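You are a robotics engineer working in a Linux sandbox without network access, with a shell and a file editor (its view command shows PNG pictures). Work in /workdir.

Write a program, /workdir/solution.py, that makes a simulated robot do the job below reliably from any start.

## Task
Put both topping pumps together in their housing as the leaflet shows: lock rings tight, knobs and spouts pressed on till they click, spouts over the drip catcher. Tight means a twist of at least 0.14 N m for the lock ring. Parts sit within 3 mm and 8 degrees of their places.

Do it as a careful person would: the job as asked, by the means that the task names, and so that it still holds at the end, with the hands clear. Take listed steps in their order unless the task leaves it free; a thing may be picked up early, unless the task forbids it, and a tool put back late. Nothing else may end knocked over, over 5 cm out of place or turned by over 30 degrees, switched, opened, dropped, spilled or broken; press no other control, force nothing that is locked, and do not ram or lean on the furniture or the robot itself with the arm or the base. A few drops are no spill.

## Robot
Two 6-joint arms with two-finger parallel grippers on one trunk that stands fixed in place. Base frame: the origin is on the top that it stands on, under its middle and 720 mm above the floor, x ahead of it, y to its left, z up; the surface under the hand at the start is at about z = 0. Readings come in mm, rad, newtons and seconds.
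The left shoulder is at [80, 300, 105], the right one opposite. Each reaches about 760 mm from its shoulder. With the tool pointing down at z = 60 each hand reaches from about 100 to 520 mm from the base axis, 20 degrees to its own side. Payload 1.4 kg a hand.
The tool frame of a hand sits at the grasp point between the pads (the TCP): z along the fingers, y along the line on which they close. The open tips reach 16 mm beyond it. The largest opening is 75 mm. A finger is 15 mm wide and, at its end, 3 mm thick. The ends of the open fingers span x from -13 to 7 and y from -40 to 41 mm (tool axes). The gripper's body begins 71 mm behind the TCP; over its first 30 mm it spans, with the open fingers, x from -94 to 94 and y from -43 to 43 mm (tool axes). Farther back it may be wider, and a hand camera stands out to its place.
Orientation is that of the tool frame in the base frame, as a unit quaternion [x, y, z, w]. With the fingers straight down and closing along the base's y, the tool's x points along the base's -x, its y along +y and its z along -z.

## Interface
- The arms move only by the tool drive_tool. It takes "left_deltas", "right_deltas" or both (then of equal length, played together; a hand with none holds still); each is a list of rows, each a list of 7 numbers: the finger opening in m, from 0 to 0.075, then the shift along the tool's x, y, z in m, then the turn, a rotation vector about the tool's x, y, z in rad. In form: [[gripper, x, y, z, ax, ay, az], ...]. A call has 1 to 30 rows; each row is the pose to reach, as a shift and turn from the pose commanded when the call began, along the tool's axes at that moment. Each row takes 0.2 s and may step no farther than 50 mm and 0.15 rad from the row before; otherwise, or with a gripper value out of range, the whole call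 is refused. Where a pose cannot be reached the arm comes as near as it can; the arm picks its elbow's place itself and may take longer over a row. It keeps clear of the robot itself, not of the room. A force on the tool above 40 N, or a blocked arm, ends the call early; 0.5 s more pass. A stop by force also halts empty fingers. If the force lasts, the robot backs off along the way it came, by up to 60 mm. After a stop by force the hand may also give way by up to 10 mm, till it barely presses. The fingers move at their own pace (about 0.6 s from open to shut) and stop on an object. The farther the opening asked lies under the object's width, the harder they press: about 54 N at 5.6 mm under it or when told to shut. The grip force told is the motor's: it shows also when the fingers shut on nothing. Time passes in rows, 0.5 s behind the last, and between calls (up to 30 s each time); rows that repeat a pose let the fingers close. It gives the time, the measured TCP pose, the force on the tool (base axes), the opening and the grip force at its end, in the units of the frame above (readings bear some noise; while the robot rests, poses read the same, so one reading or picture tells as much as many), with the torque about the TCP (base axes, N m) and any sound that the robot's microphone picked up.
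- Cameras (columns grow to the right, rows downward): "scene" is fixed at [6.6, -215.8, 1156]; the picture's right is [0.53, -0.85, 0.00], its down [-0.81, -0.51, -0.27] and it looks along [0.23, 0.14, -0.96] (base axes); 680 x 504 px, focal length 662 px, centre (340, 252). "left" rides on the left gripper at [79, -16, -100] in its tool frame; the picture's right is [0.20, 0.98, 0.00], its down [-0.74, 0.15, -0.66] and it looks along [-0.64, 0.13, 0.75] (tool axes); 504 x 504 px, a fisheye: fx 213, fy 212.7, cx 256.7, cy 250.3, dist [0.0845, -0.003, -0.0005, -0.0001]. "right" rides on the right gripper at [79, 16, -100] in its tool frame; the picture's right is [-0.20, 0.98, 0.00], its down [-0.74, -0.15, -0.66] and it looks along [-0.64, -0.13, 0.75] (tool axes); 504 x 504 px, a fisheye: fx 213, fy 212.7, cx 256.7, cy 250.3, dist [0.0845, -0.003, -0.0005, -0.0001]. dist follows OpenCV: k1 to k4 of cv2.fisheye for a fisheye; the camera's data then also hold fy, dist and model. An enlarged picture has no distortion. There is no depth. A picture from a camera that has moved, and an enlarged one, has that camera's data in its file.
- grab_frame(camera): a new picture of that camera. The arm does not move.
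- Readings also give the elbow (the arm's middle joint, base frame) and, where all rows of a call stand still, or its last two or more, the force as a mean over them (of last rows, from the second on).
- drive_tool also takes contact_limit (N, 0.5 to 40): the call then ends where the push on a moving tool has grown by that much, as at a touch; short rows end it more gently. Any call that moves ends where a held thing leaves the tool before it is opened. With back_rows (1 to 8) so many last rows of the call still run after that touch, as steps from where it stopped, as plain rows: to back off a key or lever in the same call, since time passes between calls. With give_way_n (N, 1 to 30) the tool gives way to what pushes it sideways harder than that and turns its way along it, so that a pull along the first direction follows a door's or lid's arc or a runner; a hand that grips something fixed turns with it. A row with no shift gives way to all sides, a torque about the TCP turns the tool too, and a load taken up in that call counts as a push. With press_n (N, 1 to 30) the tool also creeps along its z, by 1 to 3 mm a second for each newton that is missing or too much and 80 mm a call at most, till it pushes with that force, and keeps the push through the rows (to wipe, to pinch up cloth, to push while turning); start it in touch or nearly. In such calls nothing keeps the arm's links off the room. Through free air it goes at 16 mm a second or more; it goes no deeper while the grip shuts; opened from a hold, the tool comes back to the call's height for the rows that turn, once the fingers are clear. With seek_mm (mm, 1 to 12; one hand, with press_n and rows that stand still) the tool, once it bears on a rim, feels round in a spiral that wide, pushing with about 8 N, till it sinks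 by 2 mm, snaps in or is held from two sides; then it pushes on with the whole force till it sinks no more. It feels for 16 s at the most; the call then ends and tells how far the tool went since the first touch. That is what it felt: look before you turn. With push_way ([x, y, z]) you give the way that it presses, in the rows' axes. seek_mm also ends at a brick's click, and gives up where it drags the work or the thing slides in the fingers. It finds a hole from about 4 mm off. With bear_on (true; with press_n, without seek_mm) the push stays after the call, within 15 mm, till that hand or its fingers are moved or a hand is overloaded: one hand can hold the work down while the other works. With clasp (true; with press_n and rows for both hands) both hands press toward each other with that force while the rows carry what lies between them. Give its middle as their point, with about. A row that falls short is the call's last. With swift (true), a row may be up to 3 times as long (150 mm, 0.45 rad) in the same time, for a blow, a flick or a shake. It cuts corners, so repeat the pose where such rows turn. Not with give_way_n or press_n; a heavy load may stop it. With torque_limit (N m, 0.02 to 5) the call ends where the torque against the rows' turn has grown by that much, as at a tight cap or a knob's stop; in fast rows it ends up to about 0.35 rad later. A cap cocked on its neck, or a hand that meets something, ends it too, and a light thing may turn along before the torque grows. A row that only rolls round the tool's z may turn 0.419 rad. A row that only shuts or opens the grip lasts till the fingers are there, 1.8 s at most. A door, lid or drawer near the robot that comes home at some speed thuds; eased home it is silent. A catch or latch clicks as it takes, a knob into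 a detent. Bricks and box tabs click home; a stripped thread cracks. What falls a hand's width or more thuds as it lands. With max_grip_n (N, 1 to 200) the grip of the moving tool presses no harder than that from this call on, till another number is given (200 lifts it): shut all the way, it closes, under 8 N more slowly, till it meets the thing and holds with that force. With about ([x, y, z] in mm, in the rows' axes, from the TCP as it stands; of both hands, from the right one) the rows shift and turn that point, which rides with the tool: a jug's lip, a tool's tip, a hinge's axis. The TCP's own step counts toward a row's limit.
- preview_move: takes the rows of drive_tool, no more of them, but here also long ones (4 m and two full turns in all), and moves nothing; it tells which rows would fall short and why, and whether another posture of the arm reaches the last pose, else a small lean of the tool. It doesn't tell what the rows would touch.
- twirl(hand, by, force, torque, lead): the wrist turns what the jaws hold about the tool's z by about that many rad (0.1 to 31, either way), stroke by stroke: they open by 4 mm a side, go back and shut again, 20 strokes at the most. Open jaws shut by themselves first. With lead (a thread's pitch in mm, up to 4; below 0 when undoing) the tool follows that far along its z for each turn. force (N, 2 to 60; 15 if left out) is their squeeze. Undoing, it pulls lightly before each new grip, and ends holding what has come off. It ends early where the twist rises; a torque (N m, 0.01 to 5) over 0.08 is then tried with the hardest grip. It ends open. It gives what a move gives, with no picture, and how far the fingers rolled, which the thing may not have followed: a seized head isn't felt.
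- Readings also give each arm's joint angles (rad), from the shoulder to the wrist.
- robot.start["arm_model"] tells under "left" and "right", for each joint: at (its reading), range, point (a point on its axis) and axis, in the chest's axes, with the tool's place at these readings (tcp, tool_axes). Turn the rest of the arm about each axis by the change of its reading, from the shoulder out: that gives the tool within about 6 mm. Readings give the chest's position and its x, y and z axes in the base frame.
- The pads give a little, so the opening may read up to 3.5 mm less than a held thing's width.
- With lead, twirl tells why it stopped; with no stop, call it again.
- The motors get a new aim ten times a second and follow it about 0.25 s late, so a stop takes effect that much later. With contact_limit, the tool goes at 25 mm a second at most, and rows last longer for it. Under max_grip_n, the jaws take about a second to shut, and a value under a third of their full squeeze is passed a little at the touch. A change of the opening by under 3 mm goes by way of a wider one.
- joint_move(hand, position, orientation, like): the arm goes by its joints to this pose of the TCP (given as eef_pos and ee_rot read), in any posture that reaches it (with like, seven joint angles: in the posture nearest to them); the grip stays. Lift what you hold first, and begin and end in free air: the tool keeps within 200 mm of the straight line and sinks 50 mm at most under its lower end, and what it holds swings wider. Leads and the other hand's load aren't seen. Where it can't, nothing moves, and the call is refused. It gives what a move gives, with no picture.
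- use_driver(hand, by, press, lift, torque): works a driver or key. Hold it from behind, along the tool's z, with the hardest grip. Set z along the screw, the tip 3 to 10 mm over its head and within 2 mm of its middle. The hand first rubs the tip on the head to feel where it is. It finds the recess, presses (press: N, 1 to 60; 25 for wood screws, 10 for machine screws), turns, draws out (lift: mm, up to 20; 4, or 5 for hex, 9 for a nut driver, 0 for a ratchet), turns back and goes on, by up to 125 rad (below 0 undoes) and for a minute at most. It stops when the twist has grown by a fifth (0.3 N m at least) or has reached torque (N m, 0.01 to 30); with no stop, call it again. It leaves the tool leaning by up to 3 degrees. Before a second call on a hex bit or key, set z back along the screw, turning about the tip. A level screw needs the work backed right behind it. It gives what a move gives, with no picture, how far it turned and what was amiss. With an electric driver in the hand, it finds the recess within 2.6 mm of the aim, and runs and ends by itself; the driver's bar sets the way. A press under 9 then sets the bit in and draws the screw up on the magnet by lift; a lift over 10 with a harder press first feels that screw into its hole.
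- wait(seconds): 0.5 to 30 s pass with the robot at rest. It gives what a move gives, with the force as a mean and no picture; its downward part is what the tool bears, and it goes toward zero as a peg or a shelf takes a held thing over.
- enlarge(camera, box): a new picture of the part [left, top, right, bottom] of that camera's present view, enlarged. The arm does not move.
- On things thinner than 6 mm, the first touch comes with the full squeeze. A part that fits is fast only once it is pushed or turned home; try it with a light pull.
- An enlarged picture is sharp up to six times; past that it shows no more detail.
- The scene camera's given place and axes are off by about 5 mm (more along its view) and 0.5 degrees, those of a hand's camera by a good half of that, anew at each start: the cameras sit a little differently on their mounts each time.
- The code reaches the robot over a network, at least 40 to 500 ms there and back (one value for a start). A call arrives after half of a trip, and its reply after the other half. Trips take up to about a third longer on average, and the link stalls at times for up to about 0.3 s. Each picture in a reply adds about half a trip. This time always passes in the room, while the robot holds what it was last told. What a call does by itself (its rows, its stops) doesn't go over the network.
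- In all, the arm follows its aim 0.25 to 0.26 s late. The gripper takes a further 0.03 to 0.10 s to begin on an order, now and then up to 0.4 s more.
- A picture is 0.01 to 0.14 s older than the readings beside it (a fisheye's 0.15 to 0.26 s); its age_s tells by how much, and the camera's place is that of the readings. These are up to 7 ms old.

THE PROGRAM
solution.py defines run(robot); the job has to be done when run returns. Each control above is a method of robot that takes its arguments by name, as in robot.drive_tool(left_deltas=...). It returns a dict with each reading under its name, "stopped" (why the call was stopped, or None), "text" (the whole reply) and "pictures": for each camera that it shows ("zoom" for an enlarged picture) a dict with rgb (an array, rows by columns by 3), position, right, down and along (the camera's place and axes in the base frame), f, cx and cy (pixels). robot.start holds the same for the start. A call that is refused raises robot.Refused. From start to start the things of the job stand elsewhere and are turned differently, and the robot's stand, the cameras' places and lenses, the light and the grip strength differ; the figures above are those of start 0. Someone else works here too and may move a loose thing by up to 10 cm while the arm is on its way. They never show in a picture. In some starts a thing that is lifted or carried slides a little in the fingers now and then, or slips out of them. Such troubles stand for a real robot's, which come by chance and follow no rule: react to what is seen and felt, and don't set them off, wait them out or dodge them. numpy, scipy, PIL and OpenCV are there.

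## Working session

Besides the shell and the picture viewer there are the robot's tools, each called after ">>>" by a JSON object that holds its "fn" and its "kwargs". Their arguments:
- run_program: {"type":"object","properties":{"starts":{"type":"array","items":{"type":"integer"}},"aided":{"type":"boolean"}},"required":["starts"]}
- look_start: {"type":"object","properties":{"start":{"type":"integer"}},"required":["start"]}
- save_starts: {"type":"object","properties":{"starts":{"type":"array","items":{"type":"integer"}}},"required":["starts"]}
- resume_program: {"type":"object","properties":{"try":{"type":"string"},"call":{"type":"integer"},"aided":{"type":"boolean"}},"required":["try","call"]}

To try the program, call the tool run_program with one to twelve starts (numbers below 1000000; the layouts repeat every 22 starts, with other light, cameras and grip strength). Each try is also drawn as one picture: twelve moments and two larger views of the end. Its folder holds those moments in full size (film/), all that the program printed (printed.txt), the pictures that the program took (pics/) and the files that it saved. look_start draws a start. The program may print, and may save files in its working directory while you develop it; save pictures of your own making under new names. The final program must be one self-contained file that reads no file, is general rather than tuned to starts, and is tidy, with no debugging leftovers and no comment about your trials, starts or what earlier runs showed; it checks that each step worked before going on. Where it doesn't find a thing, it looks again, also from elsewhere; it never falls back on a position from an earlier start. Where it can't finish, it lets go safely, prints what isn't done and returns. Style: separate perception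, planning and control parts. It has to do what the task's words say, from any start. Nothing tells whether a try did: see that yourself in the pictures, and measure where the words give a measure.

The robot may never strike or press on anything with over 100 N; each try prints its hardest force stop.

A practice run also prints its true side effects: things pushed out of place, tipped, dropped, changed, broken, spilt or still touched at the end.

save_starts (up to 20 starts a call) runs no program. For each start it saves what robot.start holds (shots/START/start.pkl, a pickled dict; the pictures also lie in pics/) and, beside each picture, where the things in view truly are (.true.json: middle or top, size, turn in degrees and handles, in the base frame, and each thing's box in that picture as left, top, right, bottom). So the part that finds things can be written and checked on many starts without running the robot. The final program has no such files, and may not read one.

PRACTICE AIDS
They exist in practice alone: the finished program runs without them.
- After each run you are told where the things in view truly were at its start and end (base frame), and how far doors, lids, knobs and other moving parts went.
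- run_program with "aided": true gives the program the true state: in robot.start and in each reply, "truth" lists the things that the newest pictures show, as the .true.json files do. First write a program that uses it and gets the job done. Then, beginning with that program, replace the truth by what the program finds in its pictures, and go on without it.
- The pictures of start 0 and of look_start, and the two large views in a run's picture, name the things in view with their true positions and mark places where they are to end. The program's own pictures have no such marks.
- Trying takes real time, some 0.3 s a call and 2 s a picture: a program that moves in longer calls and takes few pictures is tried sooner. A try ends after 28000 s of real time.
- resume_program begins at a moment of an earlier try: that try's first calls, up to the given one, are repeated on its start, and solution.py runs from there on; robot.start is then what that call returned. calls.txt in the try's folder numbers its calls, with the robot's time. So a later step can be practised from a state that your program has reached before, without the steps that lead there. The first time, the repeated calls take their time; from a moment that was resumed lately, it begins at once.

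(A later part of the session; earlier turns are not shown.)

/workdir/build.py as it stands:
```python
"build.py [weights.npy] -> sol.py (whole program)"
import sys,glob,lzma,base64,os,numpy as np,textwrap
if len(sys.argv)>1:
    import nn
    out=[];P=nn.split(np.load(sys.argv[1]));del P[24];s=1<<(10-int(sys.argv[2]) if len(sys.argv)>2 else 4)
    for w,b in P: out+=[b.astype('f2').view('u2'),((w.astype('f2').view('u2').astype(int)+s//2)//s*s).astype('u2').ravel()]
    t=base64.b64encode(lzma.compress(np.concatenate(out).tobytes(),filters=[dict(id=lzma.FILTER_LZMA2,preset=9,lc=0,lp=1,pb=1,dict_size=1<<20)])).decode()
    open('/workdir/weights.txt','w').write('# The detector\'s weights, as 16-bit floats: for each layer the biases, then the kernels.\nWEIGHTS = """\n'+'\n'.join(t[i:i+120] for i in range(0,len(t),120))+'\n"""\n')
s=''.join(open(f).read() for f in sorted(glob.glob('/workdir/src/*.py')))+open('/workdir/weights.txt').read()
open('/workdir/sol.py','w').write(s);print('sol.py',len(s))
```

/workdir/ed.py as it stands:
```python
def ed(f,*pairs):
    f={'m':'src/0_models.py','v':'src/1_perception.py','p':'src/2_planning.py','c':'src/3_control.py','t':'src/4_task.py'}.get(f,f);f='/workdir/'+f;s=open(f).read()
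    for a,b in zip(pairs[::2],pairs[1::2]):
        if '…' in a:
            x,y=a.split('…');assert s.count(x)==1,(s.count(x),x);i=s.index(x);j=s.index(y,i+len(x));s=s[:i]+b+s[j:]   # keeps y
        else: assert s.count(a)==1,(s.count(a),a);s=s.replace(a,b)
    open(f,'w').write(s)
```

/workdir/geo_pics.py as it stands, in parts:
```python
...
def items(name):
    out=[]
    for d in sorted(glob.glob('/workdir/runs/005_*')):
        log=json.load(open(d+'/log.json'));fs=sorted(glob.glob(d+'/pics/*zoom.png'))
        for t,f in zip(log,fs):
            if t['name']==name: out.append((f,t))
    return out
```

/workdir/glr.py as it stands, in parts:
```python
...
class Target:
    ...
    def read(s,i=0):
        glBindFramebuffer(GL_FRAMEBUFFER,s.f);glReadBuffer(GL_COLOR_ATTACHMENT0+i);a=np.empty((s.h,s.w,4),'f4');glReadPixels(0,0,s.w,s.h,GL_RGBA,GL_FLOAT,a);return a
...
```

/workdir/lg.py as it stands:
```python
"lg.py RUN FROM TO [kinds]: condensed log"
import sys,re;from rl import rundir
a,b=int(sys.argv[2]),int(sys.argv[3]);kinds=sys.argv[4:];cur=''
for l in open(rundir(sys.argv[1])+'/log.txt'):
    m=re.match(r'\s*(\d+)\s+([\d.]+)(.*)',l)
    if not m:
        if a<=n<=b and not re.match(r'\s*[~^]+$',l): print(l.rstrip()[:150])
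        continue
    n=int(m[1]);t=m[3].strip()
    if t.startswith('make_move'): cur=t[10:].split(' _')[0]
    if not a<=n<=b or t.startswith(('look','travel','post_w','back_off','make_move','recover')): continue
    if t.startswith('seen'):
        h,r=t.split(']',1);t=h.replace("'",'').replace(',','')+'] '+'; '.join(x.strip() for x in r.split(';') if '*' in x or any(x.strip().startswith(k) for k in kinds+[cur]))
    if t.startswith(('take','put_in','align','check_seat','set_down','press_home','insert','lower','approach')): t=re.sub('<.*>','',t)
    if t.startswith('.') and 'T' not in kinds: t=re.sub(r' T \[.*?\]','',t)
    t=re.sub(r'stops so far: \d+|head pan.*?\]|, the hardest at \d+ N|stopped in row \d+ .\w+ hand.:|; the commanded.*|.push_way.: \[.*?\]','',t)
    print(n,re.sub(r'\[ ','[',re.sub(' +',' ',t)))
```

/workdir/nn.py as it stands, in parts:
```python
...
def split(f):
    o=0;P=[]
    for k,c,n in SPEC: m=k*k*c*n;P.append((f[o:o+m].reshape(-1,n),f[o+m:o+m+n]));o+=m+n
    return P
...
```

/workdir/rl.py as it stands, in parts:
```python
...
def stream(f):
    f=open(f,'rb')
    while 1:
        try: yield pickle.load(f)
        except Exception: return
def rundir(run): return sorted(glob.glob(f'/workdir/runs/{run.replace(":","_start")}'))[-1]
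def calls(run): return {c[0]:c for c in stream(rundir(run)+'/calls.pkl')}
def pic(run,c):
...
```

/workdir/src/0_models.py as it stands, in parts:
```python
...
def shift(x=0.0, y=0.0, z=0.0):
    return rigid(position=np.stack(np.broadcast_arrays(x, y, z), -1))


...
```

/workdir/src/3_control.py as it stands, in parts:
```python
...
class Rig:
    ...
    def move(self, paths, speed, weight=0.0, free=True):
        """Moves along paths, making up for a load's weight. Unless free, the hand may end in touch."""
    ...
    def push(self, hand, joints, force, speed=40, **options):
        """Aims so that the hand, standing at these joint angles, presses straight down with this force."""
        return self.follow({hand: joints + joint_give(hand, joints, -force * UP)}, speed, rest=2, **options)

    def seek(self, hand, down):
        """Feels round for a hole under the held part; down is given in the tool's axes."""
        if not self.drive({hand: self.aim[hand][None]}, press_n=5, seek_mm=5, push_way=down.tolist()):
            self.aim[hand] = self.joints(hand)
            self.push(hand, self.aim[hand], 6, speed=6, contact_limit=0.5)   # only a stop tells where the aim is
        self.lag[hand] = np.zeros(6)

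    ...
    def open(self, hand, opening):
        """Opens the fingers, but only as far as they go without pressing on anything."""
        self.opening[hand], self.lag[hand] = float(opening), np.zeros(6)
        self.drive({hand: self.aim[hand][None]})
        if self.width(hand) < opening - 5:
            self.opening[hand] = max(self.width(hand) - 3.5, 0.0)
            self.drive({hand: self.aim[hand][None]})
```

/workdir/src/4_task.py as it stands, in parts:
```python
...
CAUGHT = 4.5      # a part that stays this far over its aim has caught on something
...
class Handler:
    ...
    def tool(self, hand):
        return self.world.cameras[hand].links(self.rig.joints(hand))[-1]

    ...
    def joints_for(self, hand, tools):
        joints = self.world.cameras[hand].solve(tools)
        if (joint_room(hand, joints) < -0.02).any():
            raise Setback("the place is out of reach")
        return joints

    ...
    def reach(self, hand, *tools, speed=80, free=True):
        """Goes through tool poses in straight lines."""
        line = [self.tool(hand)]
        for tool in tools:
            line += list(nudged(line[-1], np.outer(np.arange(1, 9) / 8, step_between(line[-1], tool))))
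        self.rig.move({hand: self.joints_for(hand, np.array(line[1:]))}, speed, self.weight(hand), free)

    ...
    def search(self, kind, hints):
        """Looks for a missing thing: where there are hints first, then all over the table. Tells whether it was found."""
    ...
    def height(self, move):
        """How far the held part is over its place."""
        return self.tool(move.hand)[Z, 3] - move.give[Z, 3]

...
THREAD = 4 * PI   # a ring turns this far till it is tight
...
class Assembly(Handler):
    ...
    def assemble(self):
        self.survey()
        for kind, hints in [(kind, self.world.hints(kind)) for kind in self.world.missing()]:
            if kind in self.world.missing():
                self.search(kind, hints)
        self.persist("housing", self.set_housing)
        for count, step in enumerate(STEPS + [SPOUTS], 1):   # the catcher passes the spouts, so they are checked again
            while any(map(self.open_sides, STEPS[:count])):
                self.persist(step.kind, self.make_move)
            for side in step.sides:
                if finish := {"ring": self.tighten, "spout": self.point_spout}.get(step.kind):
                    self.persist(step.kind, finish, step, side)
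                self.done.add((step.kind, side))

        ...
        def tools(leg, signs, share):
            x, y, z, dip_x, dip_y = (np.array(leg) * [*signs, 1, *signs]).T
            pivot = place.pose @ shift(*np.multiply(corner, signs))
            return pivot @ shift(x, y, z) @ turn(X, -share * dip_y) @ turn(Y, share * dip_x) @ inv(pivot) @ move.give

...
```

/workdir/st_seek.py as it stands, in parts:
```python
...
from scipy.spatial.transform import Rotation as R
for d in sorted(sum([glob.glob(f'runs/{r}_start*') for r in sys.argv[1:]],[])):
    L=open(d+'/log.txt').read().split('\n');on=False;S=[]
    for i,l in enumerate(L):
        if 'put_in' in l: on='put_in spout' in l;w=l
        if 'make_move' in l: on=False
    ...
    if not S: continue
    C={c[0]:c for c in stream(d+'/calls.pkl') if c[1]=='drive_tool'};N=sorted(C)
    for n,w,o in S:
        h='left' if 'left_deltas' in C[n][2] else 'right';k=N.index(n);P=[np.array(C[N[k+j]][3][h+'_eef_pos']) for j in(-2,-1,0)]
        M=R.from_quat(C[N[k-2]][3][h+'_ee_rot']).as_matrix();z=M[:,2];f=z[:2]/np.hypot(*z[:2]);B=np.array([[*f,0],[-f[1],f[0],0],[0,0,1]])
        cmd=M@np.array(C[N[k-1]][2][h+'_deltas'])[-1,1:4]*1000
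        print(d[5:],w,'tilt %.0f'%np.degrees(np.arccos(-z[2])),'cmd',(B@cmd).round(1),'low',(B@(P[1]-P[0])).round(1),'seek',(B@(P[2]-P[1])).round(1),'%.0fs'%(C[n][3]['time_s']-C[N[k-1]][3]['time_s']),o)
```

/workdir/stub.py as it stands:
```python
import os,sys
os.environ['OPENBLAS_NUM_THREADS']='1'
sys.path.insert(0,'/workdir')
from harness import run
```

```bash
cd /workdir; cat > st_seek2.py <<'EOF'
import glob,re,numpy as np,sys
from rl import *
from scipy.spatial.transform import Rotation as R
for d in sorted(sum([glob.glob(f'runs/{r}_start*') for r in sys.argv[1:]],[])):
    L=open(d+'/log.txt').read().split('\n');on=False;S=[]
    for i,l in enumerate(L):
        if 'put_in' in l: on='put_in spout' in l;w=l
        if 'make_move' in l: on=False
        if on and 'seek_mm' in l: S.append((int(l.split()[0]),re.search(r'w[\d.]+',w)[0],'SNAP' if any('snap' in x for x in L[i-1:i+14]) and not any('SETBACK' in x or '  lower <' in x for x in L[i:i+8]) else 'fail'))
    if not S: continue
    C={c[0]:c for c in stream(d+'/calls.pkl') if c[1]=='drive_tool'};N=sorted(C)
    for n,w,o in S:
        h='left' if 'left_deltas' in C[n][2] else 'right';k=N.index(n);P=[np.array(C[N[k+j]][3][h+'_eef_pos']) for j in(-3,-2,-1,0)]
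        M=R.from_quat(C[N[k-3]][3][h+'_ee_rot']).as_matrix();z=M[:,2];f=z[:2]/np.hypot(*z[:2]);B=np.array([[*f,0],[-f[1],f[0],0],[0,0,1]])
        print(d[5:],n,w,'tilt %.0f'%np.degrees(np.arccos(-z[2])),'low',(B@(P[1]-P[0])).round(1),'push',(B@(P[2]-P[1])).round(1),'seek',(B@(P[3]-P[2])).round(1),'%.0fs'%(C[n][3]['time_s']-C[N[k-1]][3]['time_s']),o)
EOF
python3 st_seek2.py 035; grep -c "put_in spout" runs/035*/log.txt; grep "SETBACK\|plan <" runs/035_start192/log.txt | cut -c1-200
```

```text
035_start191 251 w17.0 tilt 92 low [ -0.8   1.5 -12.8] push [-0.7  1.6 -9.7] seek [-2.6 -3.8 -1.8] 17s SNAP
035_start192 341 w17.0 tilt 91 low [  0.7   0.1 -13.4] push [-1.   0.5 -5.6] seek [ 3.9  1.  -0.9] 17s SNAP
035_start192 391 w10.7 tilt 51 low [ 0.1  1.3 -8.7] push [-1.3 -2.  -9.7] seek [-2.2 -4.7 -1.6] 18s SNAP
035_start199 229 w17.0 tilt 65 low [ 1.4  0.6 -8.7] push [-1.6 -0.  -1. ] seek [-3.   0.6 -6.6] 7s SNAP
035_start201 206 w10.9 tilt 47 low [-0.1 -1.1 -9.1] push [-2.9  1.4 -9.7] seek [ 1.1  0.7 -1.6] 17s SNAP
035_start215 254 w10.4 tilt 42 low [-1.9 -0.2 -4. ] push [ 0.4  1.9 -1.2] seek [-0.8 -2.4 -8.8] 13s SNAP
035_start237 211 w12.0 tilt 21 low [-0.4  0.  -6.3] push [-0.7  0.1 -1.4] seek [-5.1  1.  -0.8] 17s fail
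035_start237 230 w12.0 tilt 19 low [ 1.8 -0.4 -8. ] push [-2.1  1.8 -1.8] seek [ 3.3 -2.7 -5.8] 12s SNAP
runs/035_start187/log.txt:2
runs/035_start191/log.txt:2
runs/035_start192/log.txt:2
runs/035_start199/log.txt:2
runs/035_start201/log.txt:2
runs/035_start215/log.txt:2
runs/035_start232/log.txt:2
runs/035_start237/log.txt:2
  37   60.9  plan <jar right from [ 517. -508.   55.] to [ 335. -276.   12.] w58.0 g[ 0.  0. 86.] gz[ 0.   0.6 -0.8] tilt 36/38> 0.2s
  83  173.0    SETBACK it didn't go in
  86  173.0  plan <jar right from [ 334. -275.  141.] to [ 134. -112.    0.] w57.7 g[ 1.5  1.  80.5] gz[-0.   0.6 -0.8] tilt 37/37> 0.9s
 103  202.4  plan <jar right from [ 134. -114.   50.] to [ 335. -172.   12.] w2.2 g[28.  0. 88.] gz[ 0.   0.3 -0.9] tilt 20/20> 0.2s
 125  244.4  plan <jar right from [495. 128.  56.] to [ 336. -275.   12.] w58.0 g[ 0.  0. 86.] gz[ 0.   0.8 -0.6] tilt 48/52> 0.1s
 166  333.5    SETBACK it didn't go in
 169  333.5  plan <jar right from [ 335. -276.  143.] to [321.  -5.   8.] w57.4 g[ 0.9  2.2 87. ] gz[-0.   0.8 -0.6] tilt 53/52> 0.7s
 186  361.1  plan <jar right from [323.  -2.  58.] to [ 336. -276.   12.] w2.2 g[28.  0. 88.] gz[-0.  -0.3 -0.9] tilt 20/20> 0.1s
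 210  410.7  plan <body right from [ 393. -409.   65.] to [ 428. -419.    8.] w33.5 g[ -1.9  -0.8 109.6] gz[ 0.3  0.1 -0.9] tilt 20/20> 1.6s
 229  450.0  plan <body right from [ 413. -421.   65.] to [ 352. -276.   26.] w33.5 g[ -0.   -2.1 109.6] gz[ 0.   0.3 -0.9] tilt 20/20> 1.3s
 254  492.0  plan <body left from [510.   1.  39.] to [426. -26.   8.] w33.5 g[  3.9   1.6 108.2] gz[-0.7 -0.3 -0.7] tilt 23/45> 2.2s
 289  567.3  plan <body right from [425.  -7.  64.] to [ 351. -172.   26.] w33.5 g[  3.9  -1.6 108.2] gz[-0.7  0.3 -0.7] tilt 46/45> 0.7s
 316  615.9  plan <spout left from [328.  82.  17.] to [ 297. -173.  117.] w17.0 g[-9.   0.  22.5] gz[1. 0. 0.] tilt 5/90> 3.8s
 348  688.5  plan <spout right from [ 132. -377.    9.] to [ 222. -104.  210.] w17.0 g[12.1 -0.  19.3] gz[-1.   0.   0.3] tilt 10/65> 2.7s
 372  740.8  plan <spout left from [203. -74. 234.] to [ 298. -277.  117.] w10.7 g[ -8.  -22.9  56. ] gz[ 0.7  0.3 -0.7] tilt 86/49> 1.3s
```

```bash
cd /workdir; python3 lg.py 035:192 37 86 housing | cut -c1-200; grep "SETBACK\|plan <" runs/032_start192/log.txt | head -5| cut -c1-200; grep survey runs/035_start192/log.txt | cut -c1-900
```

```text
37 survey [-2.8 0. 0. 0. 0. 2.9] housing [0.9 0.2 0. ] 0/0; left board @[335. 22. 22.] 0; right board @[337. -469. 22.] 0; leaflet @[614. -202. 144.] 0; jar [0.8 1.8 0.5] 7/7; jar [1.4 -1.5 0.8] 6/6; 
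37 plan <jar right from [517. -508. 55.] to [335. -276. 12.] w58.0 g[0. 0. 86.] gz[0. 0.6 -0.8] tilt 36/38> 0.2s
38 . l 23 [410.6 -143.7 191.2] F [-0.3 0.2 -0.8] w 75.2
38 take 
38 approach 
39 . r 17 [514.7 -480.9 139.5] F [-2.7 -0.5 -0.1] w 74.8
40 seen [r15] body [-0.7 2.2 3.3] 54/55
41 . r 6 [525.7 -511.2 96. ] F [0.5 0.3 0.6] w 74.8
42 seen [r10] body [-0.8 2.3 3.3] 54/55
43 . r 3 [525.5 -510.9 90.7] F [2.5 -1.2 1. ] w 74.8
44 seen [r10] body [-0.8 2.3 3.3] 54/55
45 . r 1 {'max_grip_n': 50} [525. -510.8 90.2] F [-1. 0.4 0.2] w 57.7
46 . r 6 [525.1 -511.6 134.7] F [-1.9 0.8 -1.1] w 57.7
46 put_in jar 1
47 . r 17 [336.8 -277.7 176.1] F [-0.2 0.7 -0.5] w 57.7
47 slip_in jar <jar right from [517. -508. 55.] to [335. -276. 12.] w58.0 g[0. 0. 86.] gz[0. 0.6 -0.8] tilt 36/38>
47 align 80.0
50 seen [s18 l8 r22] *jar [1.2 0.2 0.6] 1/1; body [-0.7 2. 3.2] 54/55 ev 3.9
51 . r 3 [339.6 -277.2 173.7] F [2.1 -0.3 1.6] w 57.7
54 seen [s18 l8 r21] *jar [0. 1.2 0.6] 0/1; body [-0.6 2.1 3.2] 54/55 ev 3.2
55 . r 12 [346.6 -272.3 163.8] F [0. -0.6 -0.5] w 57.7
56 . r 12 [342.9 -273.3 152.1] F [-0.6 0. 0.3] w 57.7
57 . r 11 [340.5 -279.5 110.8] F [-0.7 2.2 0. ] w 57.7
58 . r 6 [340.2 -278. 102.2] F [-2.7 0.5 5.8] w 57.7
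59 . r 8 [341.1 -279.3 174.8] F [-0.2 -0.5 -2.6] w 57.7
59 align 80.0
62 seen [s18 l8 r18] *jar [0.3 0.3 0.4] 1/1; body [-0.6 2.2 3.2] 54/55 ev 3.7
63 . r 11 [334.8 -271.6 167. ] F [0.1 -0.1 0.2] w 57.7
64 . r 12 [338.4 -271.7 156.4] F [-1.1 -0.3 -1.2] w 57.7
65 . r 12 [340.7 -279.5 111. ] F [0. 0.7 -0.7] w 57.7
66 . r 6 [340.3 -278. 102.4] F [-3. 0.2 6.2] w 57.7
67 . r 8 [339.9 -278. 174.6] F [-1. -0.5 -1.5] w 57.7
67 align 80.0
70 seen [s18 l8 r22] *jar [0.6 0.3 0.8] 0/1; body [-0.6 2.1 3.1] 54/55 ev 3.8
71 . r 12 [346.7 -272.3 164.9] F [0.7 0.3 0. ] w 57.7
72 . r 12 [342.9 -272.5 153.5] F [0.4 -0.9 0.6] w 57.7
73 . r 11 [340.6 -279.6 110.9] F [-0.1 0.9 0.8] w 57.7
74 . r 6 [340.3 -278. 102.2] F [-3. 0.9 4.5] w 57.7
75 . r 8 [340.4 -278.7 175.1] F [-0.5 -0.5 -2. ] w 57.7
75 align 80.0
78 seen [s18 l8 r21] *jar [0.3 1.3 0.9] 0/0; body [-0.6 2. 3.1] 54/55 ev 3.5
79 . r 12 [336.2 -272.3 167.5] F [1.1 -0.2 -0.3] w 57.7
80 . r 12 [338.6 -272.5 156.5] F [-1.6 0.9 -3.1] w 57.7
81 . r 11 [340.9 -279.7 110.2] F [0.7 1.3 -0.3] w 57.7
82 . r 6 [340.4 -278.1 102.5] F [-2.1 0.6 5. ] w 57.7
83 . r 8 [339.9 -277.7 174.6] F [-0.4 -0.6 -3.2] w 57.7
83 SETBACK it didn't go in
86 seen [s18 l8 r22] *jar [-0.2 1.3 1.2] 0/0; body [-0.5 1.9 3.1] 54/55; spout [1.2 2.6 0.8] 96/96 ev 3.5
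86 check_seat body 1 _
86 plan <jar right from [334. -275. 141.] to [134. -112. 0.] w57.7 g[1.5 1. 80.5] gz[-0. 0.6 -0.8] tilt 37/37> 0.9s
  37   60.1  plan <jar right from [ 518. -508.   55.] to [ 335. -275.   12.] w58.0 g[ 0.  0. 86.] gz[ 0.   0.6 -0.8] tilt 36/38> 0.2s
  68  121.9  plan <jar left from [495. 126.  56.] to [ 335. -173.   12.] w2.2 g[ 0. 54. 88.] gz[-0.6  0.  -0.8] tilt 33/38> 0.1s
  91  166.6  plan <body right from [ 392. -410.   65.] to [ 427. -421.    8.] w33.5 g[ -1.9  -0.8 109.6] gz[ 0.3  0.1 -0.9] tilt 20/20> 1.1s
 110  203.3  plan <body right from [ 413. -421.   65.] to [ 351. -275.   26.] w33.5 g[ -0.   -2.1 109.6] gz[ 0.   0.3 -0.9] tilt 20/20> 1.0s
 135  245.1  plan <body left from [508.   2.  39.] to [426. -27.   8.] w33.5 g[  3.9   1.6 108.2] gz[-0.7 -0.3 -0.7] tilt 20/45> 1.7s
   0    0.0 survey
  37   60.9 survey [-2.8  0.   0.   0.   0.   2.9] housing [0.9 0.2 0. ] 0/0; left board @[335.  22.  22.] 0; right board @[ 337. -469.   22.] 0; leaflet @[ 614. -202.  144.] 0; jar [0.8 1.8 0.5] 7/7; jar [ 1.4 -1.5  0.8] 6/6; body [ 0.9 -0.7 -0.3] 0/0; body [-0.7  2.2  3.3] 54/55; ball [ 0.6 -1.9  0. ] 0/0; ball @[ 443. -260.    8.] 0; spring [-0.6  2.3  0.1] 0/0; spring [-1.3 -1.   0.2] 0/0; plunger [-0.2  2.3  0.5] 0/0; plunger [-0.4 -1.3  0.1] 0/0; ring [-0.2  2.2  0.2] 0/0; ring [-0.6 -1.   0.1] 0/0; brown knob [-0.8  0.9 -0.3] 0/0; red knob [ 0.9 -1.2 -0.1] 0/0; spout [1.  2.5 0.9] 96/96; spout @[ 132. -376.    8.] 95; catcher [-0.8  0.  -0.6] 0/0 MISSING []
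```

```bash
cd /workdir; grep -n '"housing"' -A14 src/0_models.py | head -50; grep -n '"jar"' -A6 src/0_models.py | head -20; python3 rl.py 035:192 48 49 50 | tail -1; python3 lg.py 035:192 125 210 housing | grep -v seen | cut -c1-150 | grep -A40 slip_in | head -80
```

```text
255:    "housing": Shape(1, corners("outer corner", 100, (-33.7, 99), 82) + corners("inner corner", 82.2, (-24, 88.9), 82)
256-                     + corners("tray corner", 100, (-99,), 10.7)
257-                     + [("brown label", (-51.9, -34, 57.1)), ("red label", (51.9, -34, 57.1))],
258-                     [block(-100, 100, *rest) for rest in ((-33.7, 99, 0, 55), (-33.7, -24, 0, 82), (88.9, 99, 0, 82),
259-                                                           (-99, 0, 0, 9), (-99, -95, 0, 15))]
260-                     + [block(side * x, side * 100, *rest) for side in (-1, 1)
261-                        for x, *rest in ((82.2, -33.7, 99, 0, 82), (92, -99, 0, 0, 15))], flat=True),
262-    "left board": board_shape(-1),
263-    "right board": board_shape(1),
264-    "leaflet": Shape(1, [("step 1", (-200.6, 46.4, 252.9)), ("step 4", (200.6, 46.4, 252.9)), ("step 7", (2, 0.2, 169.7)),
265-                         ("step 10", (-98.9, -46.6, 85.5)), ("plan view", (103, -45.2, 87.9))],
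266-                     [block(-212, 212, -97 + z * 0.556, 100, 0, z + 12) for z in range(0, 284, 12)], flat=True),
267-    "jar": Shape(2, corners("jar rim", 27.3, (-53.3, 53.3), 100) + corners("jar foot", 27.5, (-53.7, 53.7), 0.5),
268-                 tub(29, 55, 100, 2.2), rests=[(0, 0, 1), (1, 0, 0), (-1, 0, 0)], symmetry=2),
269-    "body": Shape(2, [("neck", (0, 0, 114)), ("socket", (0, -54.3, 102)), ("barrel foot", (0, 0, 0))]
212:RANGE_DOUBT = np.array([0.65 if {"corner", "lid", "jar"} & set(name.split()) else 0.35 for name in MARKS])
213-
214-
215-class Shape:
216-    """A kind of thing: the marks seen on it, its solids, and the directions that are up when it rests.
217-
218-    symmetry tells how many turns about z look alike (0: all). A flat thing never leaves the table's plane."""
--
267:    "jar": Shape(2, corners("jar rim", 27.3, (-53.3, 53.3), 100) + corners("jar foot", 27.5, (-53.7, 53.7), 0.5),
268-                 tub(29, 55, 100, 2.2), rests=[(0, 0, 1), (1, 0, 0), (-1, 0, 0)], symmetry=2),
269-    "body": Shape(2, [("neck", (0, 0, 114)), ("socket", (0, -54.3, 102)), ("barrel foot", (0, 0, 0))]
270-                  + corners("lid front", 31, (-73.1,), 90.5) + corners("lid back", 31, (41,), 90.5),
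271-                  [post(16.7, 0, 114), block(-31, 31, -73.1, 41, 88, 90.5), block(-26, 26, -68, 36, 81, 88),
272-                   post(9.4, 90, 102, y=-54.3), block(-4.5, 4.5, -59, 0, 37, 81)],
273-                  rests=[(0, 0, 1), (1, 0, 0.17), (-1, 0, 0.17), (0, -1, 0.28)]),
134 slip_in jar <jar right from [495. 128. 56.] to [336. -275. 12.] w58.0 g[0. 0. 86.] gz[0. 0.8 -0.6] tilt 48/53>
134 align 80.0
138 . r 3 [339.9 -278.3 182.3] F [0.2 -0.9 -0.6] w 57.4
142 . r 12 [348.3 -271.8 172.4] F [-1. -0.2 -0.7] w 57.4
143 . r 12 [342.5 -271.8 159. ] F [-0.2 0.5 0.1] w 57.4
144 . r 11 [339.9 -279.3 123.9] F [-4.9 2.1 5.8] w 57.4
145 . r 7 [341. -278.8 183.6] F [0.8 -0.1 -1.6] w 57.4
145 align 80.0
149 . r 12 [334.6 -271.7 174.8] F [0. -0.4 -0.8] w 57.4
150 . r 12 [338.1 -271.7 164.6] F [-0.5 0.3 -1.3] w 57.4
151 . r 11 [339.8 -278.9 123.6] F [-3.3 2.5 4.9] w 57.4
152 . r 7 [339.4 -279.1 183.1] F [-1.3 -0.5 -1.8] w 57.4
152 align 80.0
156 . r 12 [346.9 -271.8 172.9] F [-0.3 0.2 0.5] w 57.4
157 . r 12 [341.8 -272.2 159.3] F [-1. -0.5 -0.1] w 57.4
158 . r 11 [339.7 -279. 123.5] F [-3.6 2.9 3.8] w 57.4
159 . r 7 [339.5 -279.8 183.1] F [-1. 0.7 -1.2] w 57.4
159 align 80.0
163 . r 12 [334.2 -271.3 175.2] F [0.5 -0.6 -1.1] w 57.4
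164 . r 12 [338.4 -271.6 165.7] F [0.3 0.8 -1.9] w 57.4
165 . r 11 [339.7 -279. 123.8] F [-2.9 1.8 3. ] w 57.4
166 . r 7 [339.9 -278.9 184. ] F [0. 0.1 -1. ] w 57.4
166 SETBACK it didn't go in
169 check_seat body 1 _
169 plan <jar right from [335. -276. 143.] to [321. -5. 8.] w57.4 g[0.9 2.2 87. ] gz[-0. 0.8 -0.6] tilt 53/52> 0.7s
170 . l 5 [249.3 115.9 138.6] F [1.1 -0.2 0.7] w 75.2
170 set_down 
171 . r 16 [326.4 -0.6 150.5] F [0.2 0.3 0.2] w 57.4
171 lower 45.0 -1.5
171 align 45.0
175 . r 3 [326.3 -1. 146.4] F [-0.5 -1.6 -0.7] w 57.4
179 . r 8 [326.6 0. 128.5] F [-0.6 -1.4 -1.6] w 57.4
180 . r 5 [326.8 0.6 103.7] F [-0.8 -1.1 0.8] w 57.4
180 -> lower 2.3406949247264777
180 let_go jar
181 . r 2 [326.6 0.9 103.3] F [-0.7 -1.8 0.9] w 57.4
182 . r 1 [326.7 1. 103.2] F [-0.3 -0.5 0.3] w 74.9
183 . r 6 [290.2 -16.1 135.9] F [0.8 1.1 -0.2] w 74.9
186 -> make_move False
186 plan <jar right from [323. -2. 58.] to [336. -276. 12.] w2.2 g[28. 0. 88.] gz[-0. -0.3 -0.9] tilt 20/20> 0.1s
187 . l 28 [83.2 613.8 337.8] F [0.3 -0.9 -1.3] w 75.2
--
196 slip_in jar <jar right from [324. -2. 58.] to [336. -276. 12.] w2.2 g[28. 0. 88.] gz[-0. -0.3 -0.9] tilt 20/20>
196 align 80.0
199 . r 3 [340.2 -249.3 179.3] F [0.8 0.2 -0.5] w 2.7
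202 . r 13 [333.1 -244.6 172.2] F [1.1 0.1 0.2] w 2.7
203 . r 12 [336.7 -243.9 162. ] F [-1.2 0.5 -2.3] w 2.7
204 . r 11 [339. -251.6 117. ] F [0.3 -0.2 -0.5] w 2.7
205 . r 5 [339.4 -249.7 102.6] F [0.2 0.5 -0.7] w 2.7
205 let_go jar
206 . r 2 [339.6 -250.3 102. ] F [-0.5 0.2 0.8] w 2.7
207 . r 1 [339.5 -249.9 100.6] F [-0.9 -0.2 0.4] w 30.2
208 . r 6 [323.2 -251.1 146.9] F [0.1 0.1 -0.7] w 30.2
210 check_seat jar 1 _
210 check_seat body 1 _
210 plan <body right from [393. -409. 65.] to [428. -419. 8.] w33.5 g[-1.9 -0.8 109.6] gz[0.3 0.1 -0.9] tilt 20/20> 1.6s
```

View /tmp/m.png

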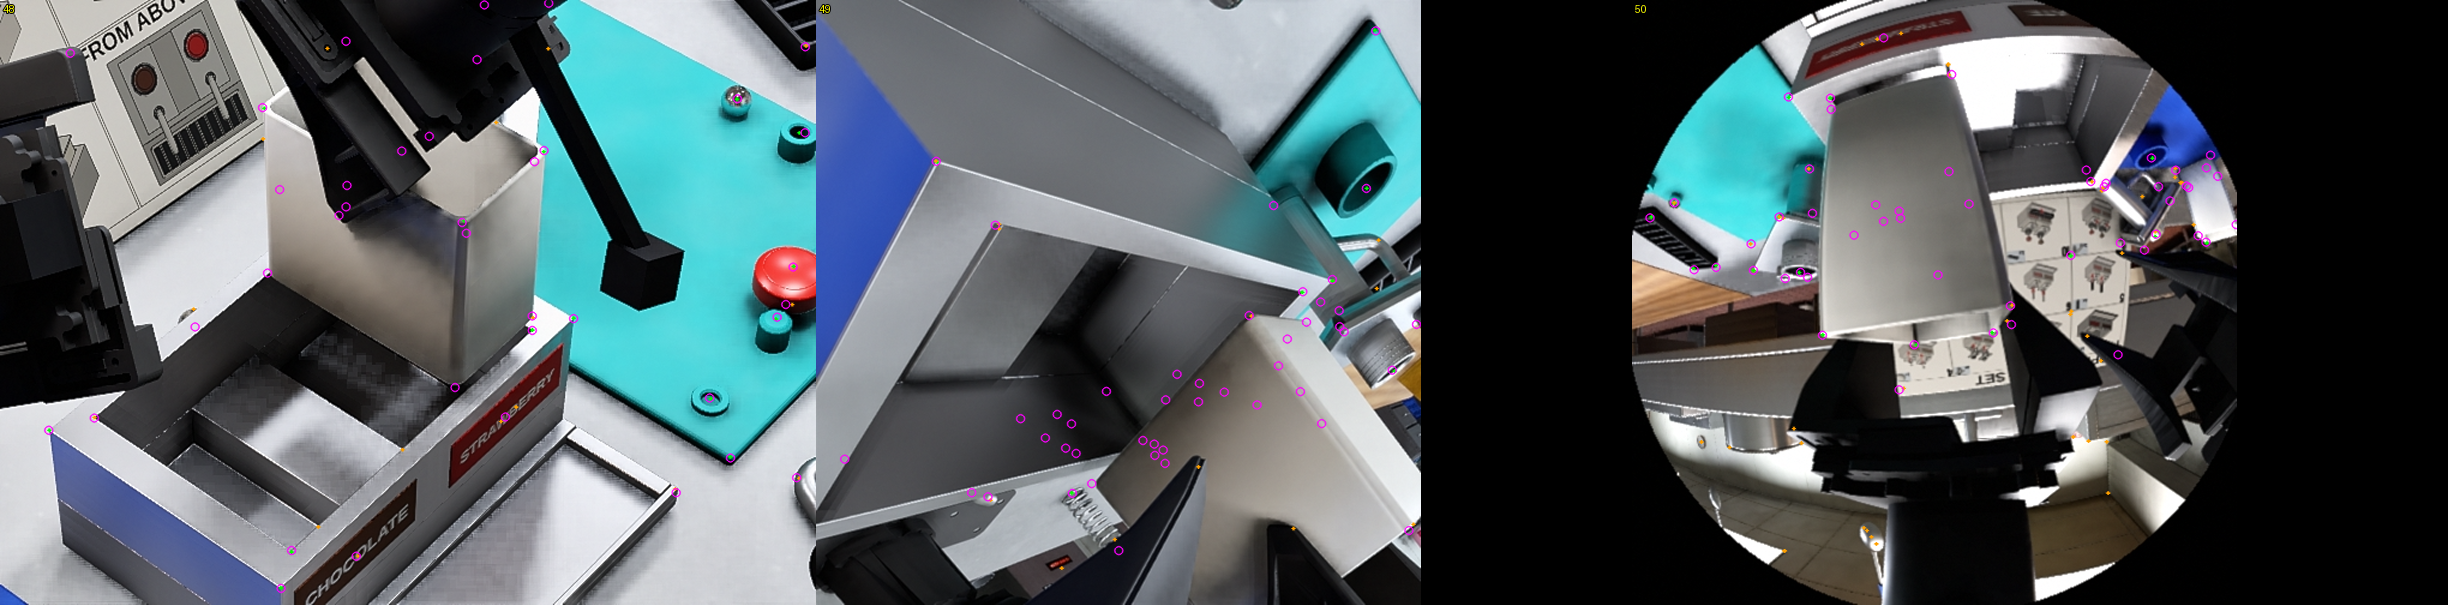

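```bash
cd /workdir; cat > e.py <<'EOF'
from ed import ed
ed('t', '''        if feel and self.height(move) > gate + CAUGHT:
            if gate <…        if gate > depth and self.height''', '''        if feel and self.height(move) > gate + CAUGHT and gate < depth + CAUGHT:   # else the soft arm creeps forward
            self.rig.push(hand, self.joints_for(hand, shift(aside.real, aside.imag, [self.height(move)]) @ move.give), 5)
        if feel and self.height(move) > gate + CAUGHT:
            self.rig.seek(hand, -self.tool(hand)[Z, :3])
            aside = complex(*(self.tool(hand) - move.give)[:2, 3])
''',
'''# The parts that go into the housing with a corner leading…THREAD = 4''', '''# The parts that go into the housing with a corner leading: that corner, and its way in legs, each under the height that
# it must get below. Each point: how far it is beyond its place along x, y and z, and how steeply the part dips toward it
# along x and y.
LEAD_INS = {
    "jar": ((0, 55), {68: [(-6, -6, 77, 0, 0.13), (-6, -6, 63, 0, 0.13)], 64: [(-6, 5, 62, 0, 0.13), (-6, 5, 59, 0, 0)],
                      19: [(-3, 2, 45, 0, 0), (4, 0, 36, -0.025, 0), (4, 0, 13, -0.04, 0)], 14: [(0, 0, -1.5, 0, 0)]}),
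    "catcher": ((90, 26), {5.8: [(-6, -5.5, 10, 0.04, 0.14), (-6, -5.5, 1, 0.04, 0.14)],
                           3.4: [(8, 7, 1, 0.04, 0.14), (7, 6, 0, 0.04, 0), (6, 4, -1, 0, -0.02), (0, 0, -1.5, 0, 0)]}),
}
''',
'''np.minimum(legs[0] + legs[1], [3, 3, 100, 1, 1])''', '''np.minimum(np.vstack([*legs.values()][:2]), [3, 3, 100, 1, 1])''',
'''            for leg in legs:
                way = tools(leg, *choice)…                    break
''', '''            for limit, leg in legs.items():
                way = tools(leg, *choice)
                self.reach(hand, *way, speed=30, free=False)
                if self.tool(hand)[Z, 3] - way[-1, Z, 3] + leg[-1][Z] > limit:
''')
EOF
python3 e.py; sed -n '/def lower/,/def withdraw/p' src/4_task.py;  sed -n '/def slip_in/,/def thread_on/p' src/4_task.py | tail -22; cp ema.npy ema_j.npy; python3 build.py ema_j.npy; cat sol.py stub.py > solution.py; cp cfg_full.json cfg.json; tail -2 label.log; python3 -c "
for l in (12,0,2,4,6,7,9,10,13,18,19,21,16,8,14): print(l,308+l,end='; ')"
```

```text
    def lower(self, move, height, depth, aside=0j, feel=False):
        """Lowers the held part between two heights over its place. Gives how far it fell short."""
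        hand, gate = move.hand, max(depth, height - 20)
        self.align(move, height)
        self.reach(hand, *shift(aside.real, aside.imag, [height, gate]) @ move.give, speed=25, free=False)
        if feel and self.height(move) > gate + CAUGHT and gate < depth + CAUGHT:   # else the soft arm creeps forward
            self.rig.push(hand, self.joints_for(hand, shift(aside.real, aside.imag, [self.height(move)]) @ move.give), 5)
        if feel and self.height(move) > gate + CAUGHT:
            self.rig.seek(hand, -self.tool(hand)[Z, :3])
            aside = complex(*(self.tool(hand) - move.give)[:2, 3])
        if gate > depth and self.height(move) < gate + CAUGHT:
            self.reach(hand, shift(aside.real, aside.imag, depth) @ move.give, speed=50, free=False)
        return self.height(move) - depth

    def withdraw(self, move, height):
            joints = space.model.solve(tools(np.minimum(np.vstack([*legs.values()][:2]), [3, 3, 100, 1, 1]), *choice))
            if not (room := joint_room(hand, joints).min()) > 0:
                return -1
            room = min(room, (space.clearances(joints, move.part.width) + np.c_[[8, 3]]).min() / 150)
            return room + choice[1] * (room > 0)

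        for choice in sorted(choices, key=ease, reverse=True)[:2] * 2:
            self.align(move, place.rise)
            if ease(choice) < -0.02:
                continue
            for limit, leg in legs.items():
                way = tools(leg, *choice)
                self.reach(hand, *way, speed=30, free=False)
                if self.tool(hand)[Z, 3] - way[-1, Z, 3] + leg[-1][Z] > limit:
                    break
            else:
                return
            self.withdraw(move, place.rise)
        move.part.failed_grasps += (inv(move.part.in_hand),)
        raise Setback("it didn't go in")

    def thread_on(self, step, move):
sol.py 831298
leaflet [612.  89.   5.] 0.14 {'red': 0.0, 'bro': 0.28} 033:213 325 views 938 crops 15453 labels
leaflet [ 550. -161.    4.] 0.14 {'bro': 0.32, 'red': 0.04} 033:201 317 views 887 crops 14484 labels
12 320; 0 308; 2 310; 4 312; 6 314; 7 315; 9 317; 10 318; 13 321; 18 326; 19 327; 21 329; 16 324; 8 316; 14 322; 
```

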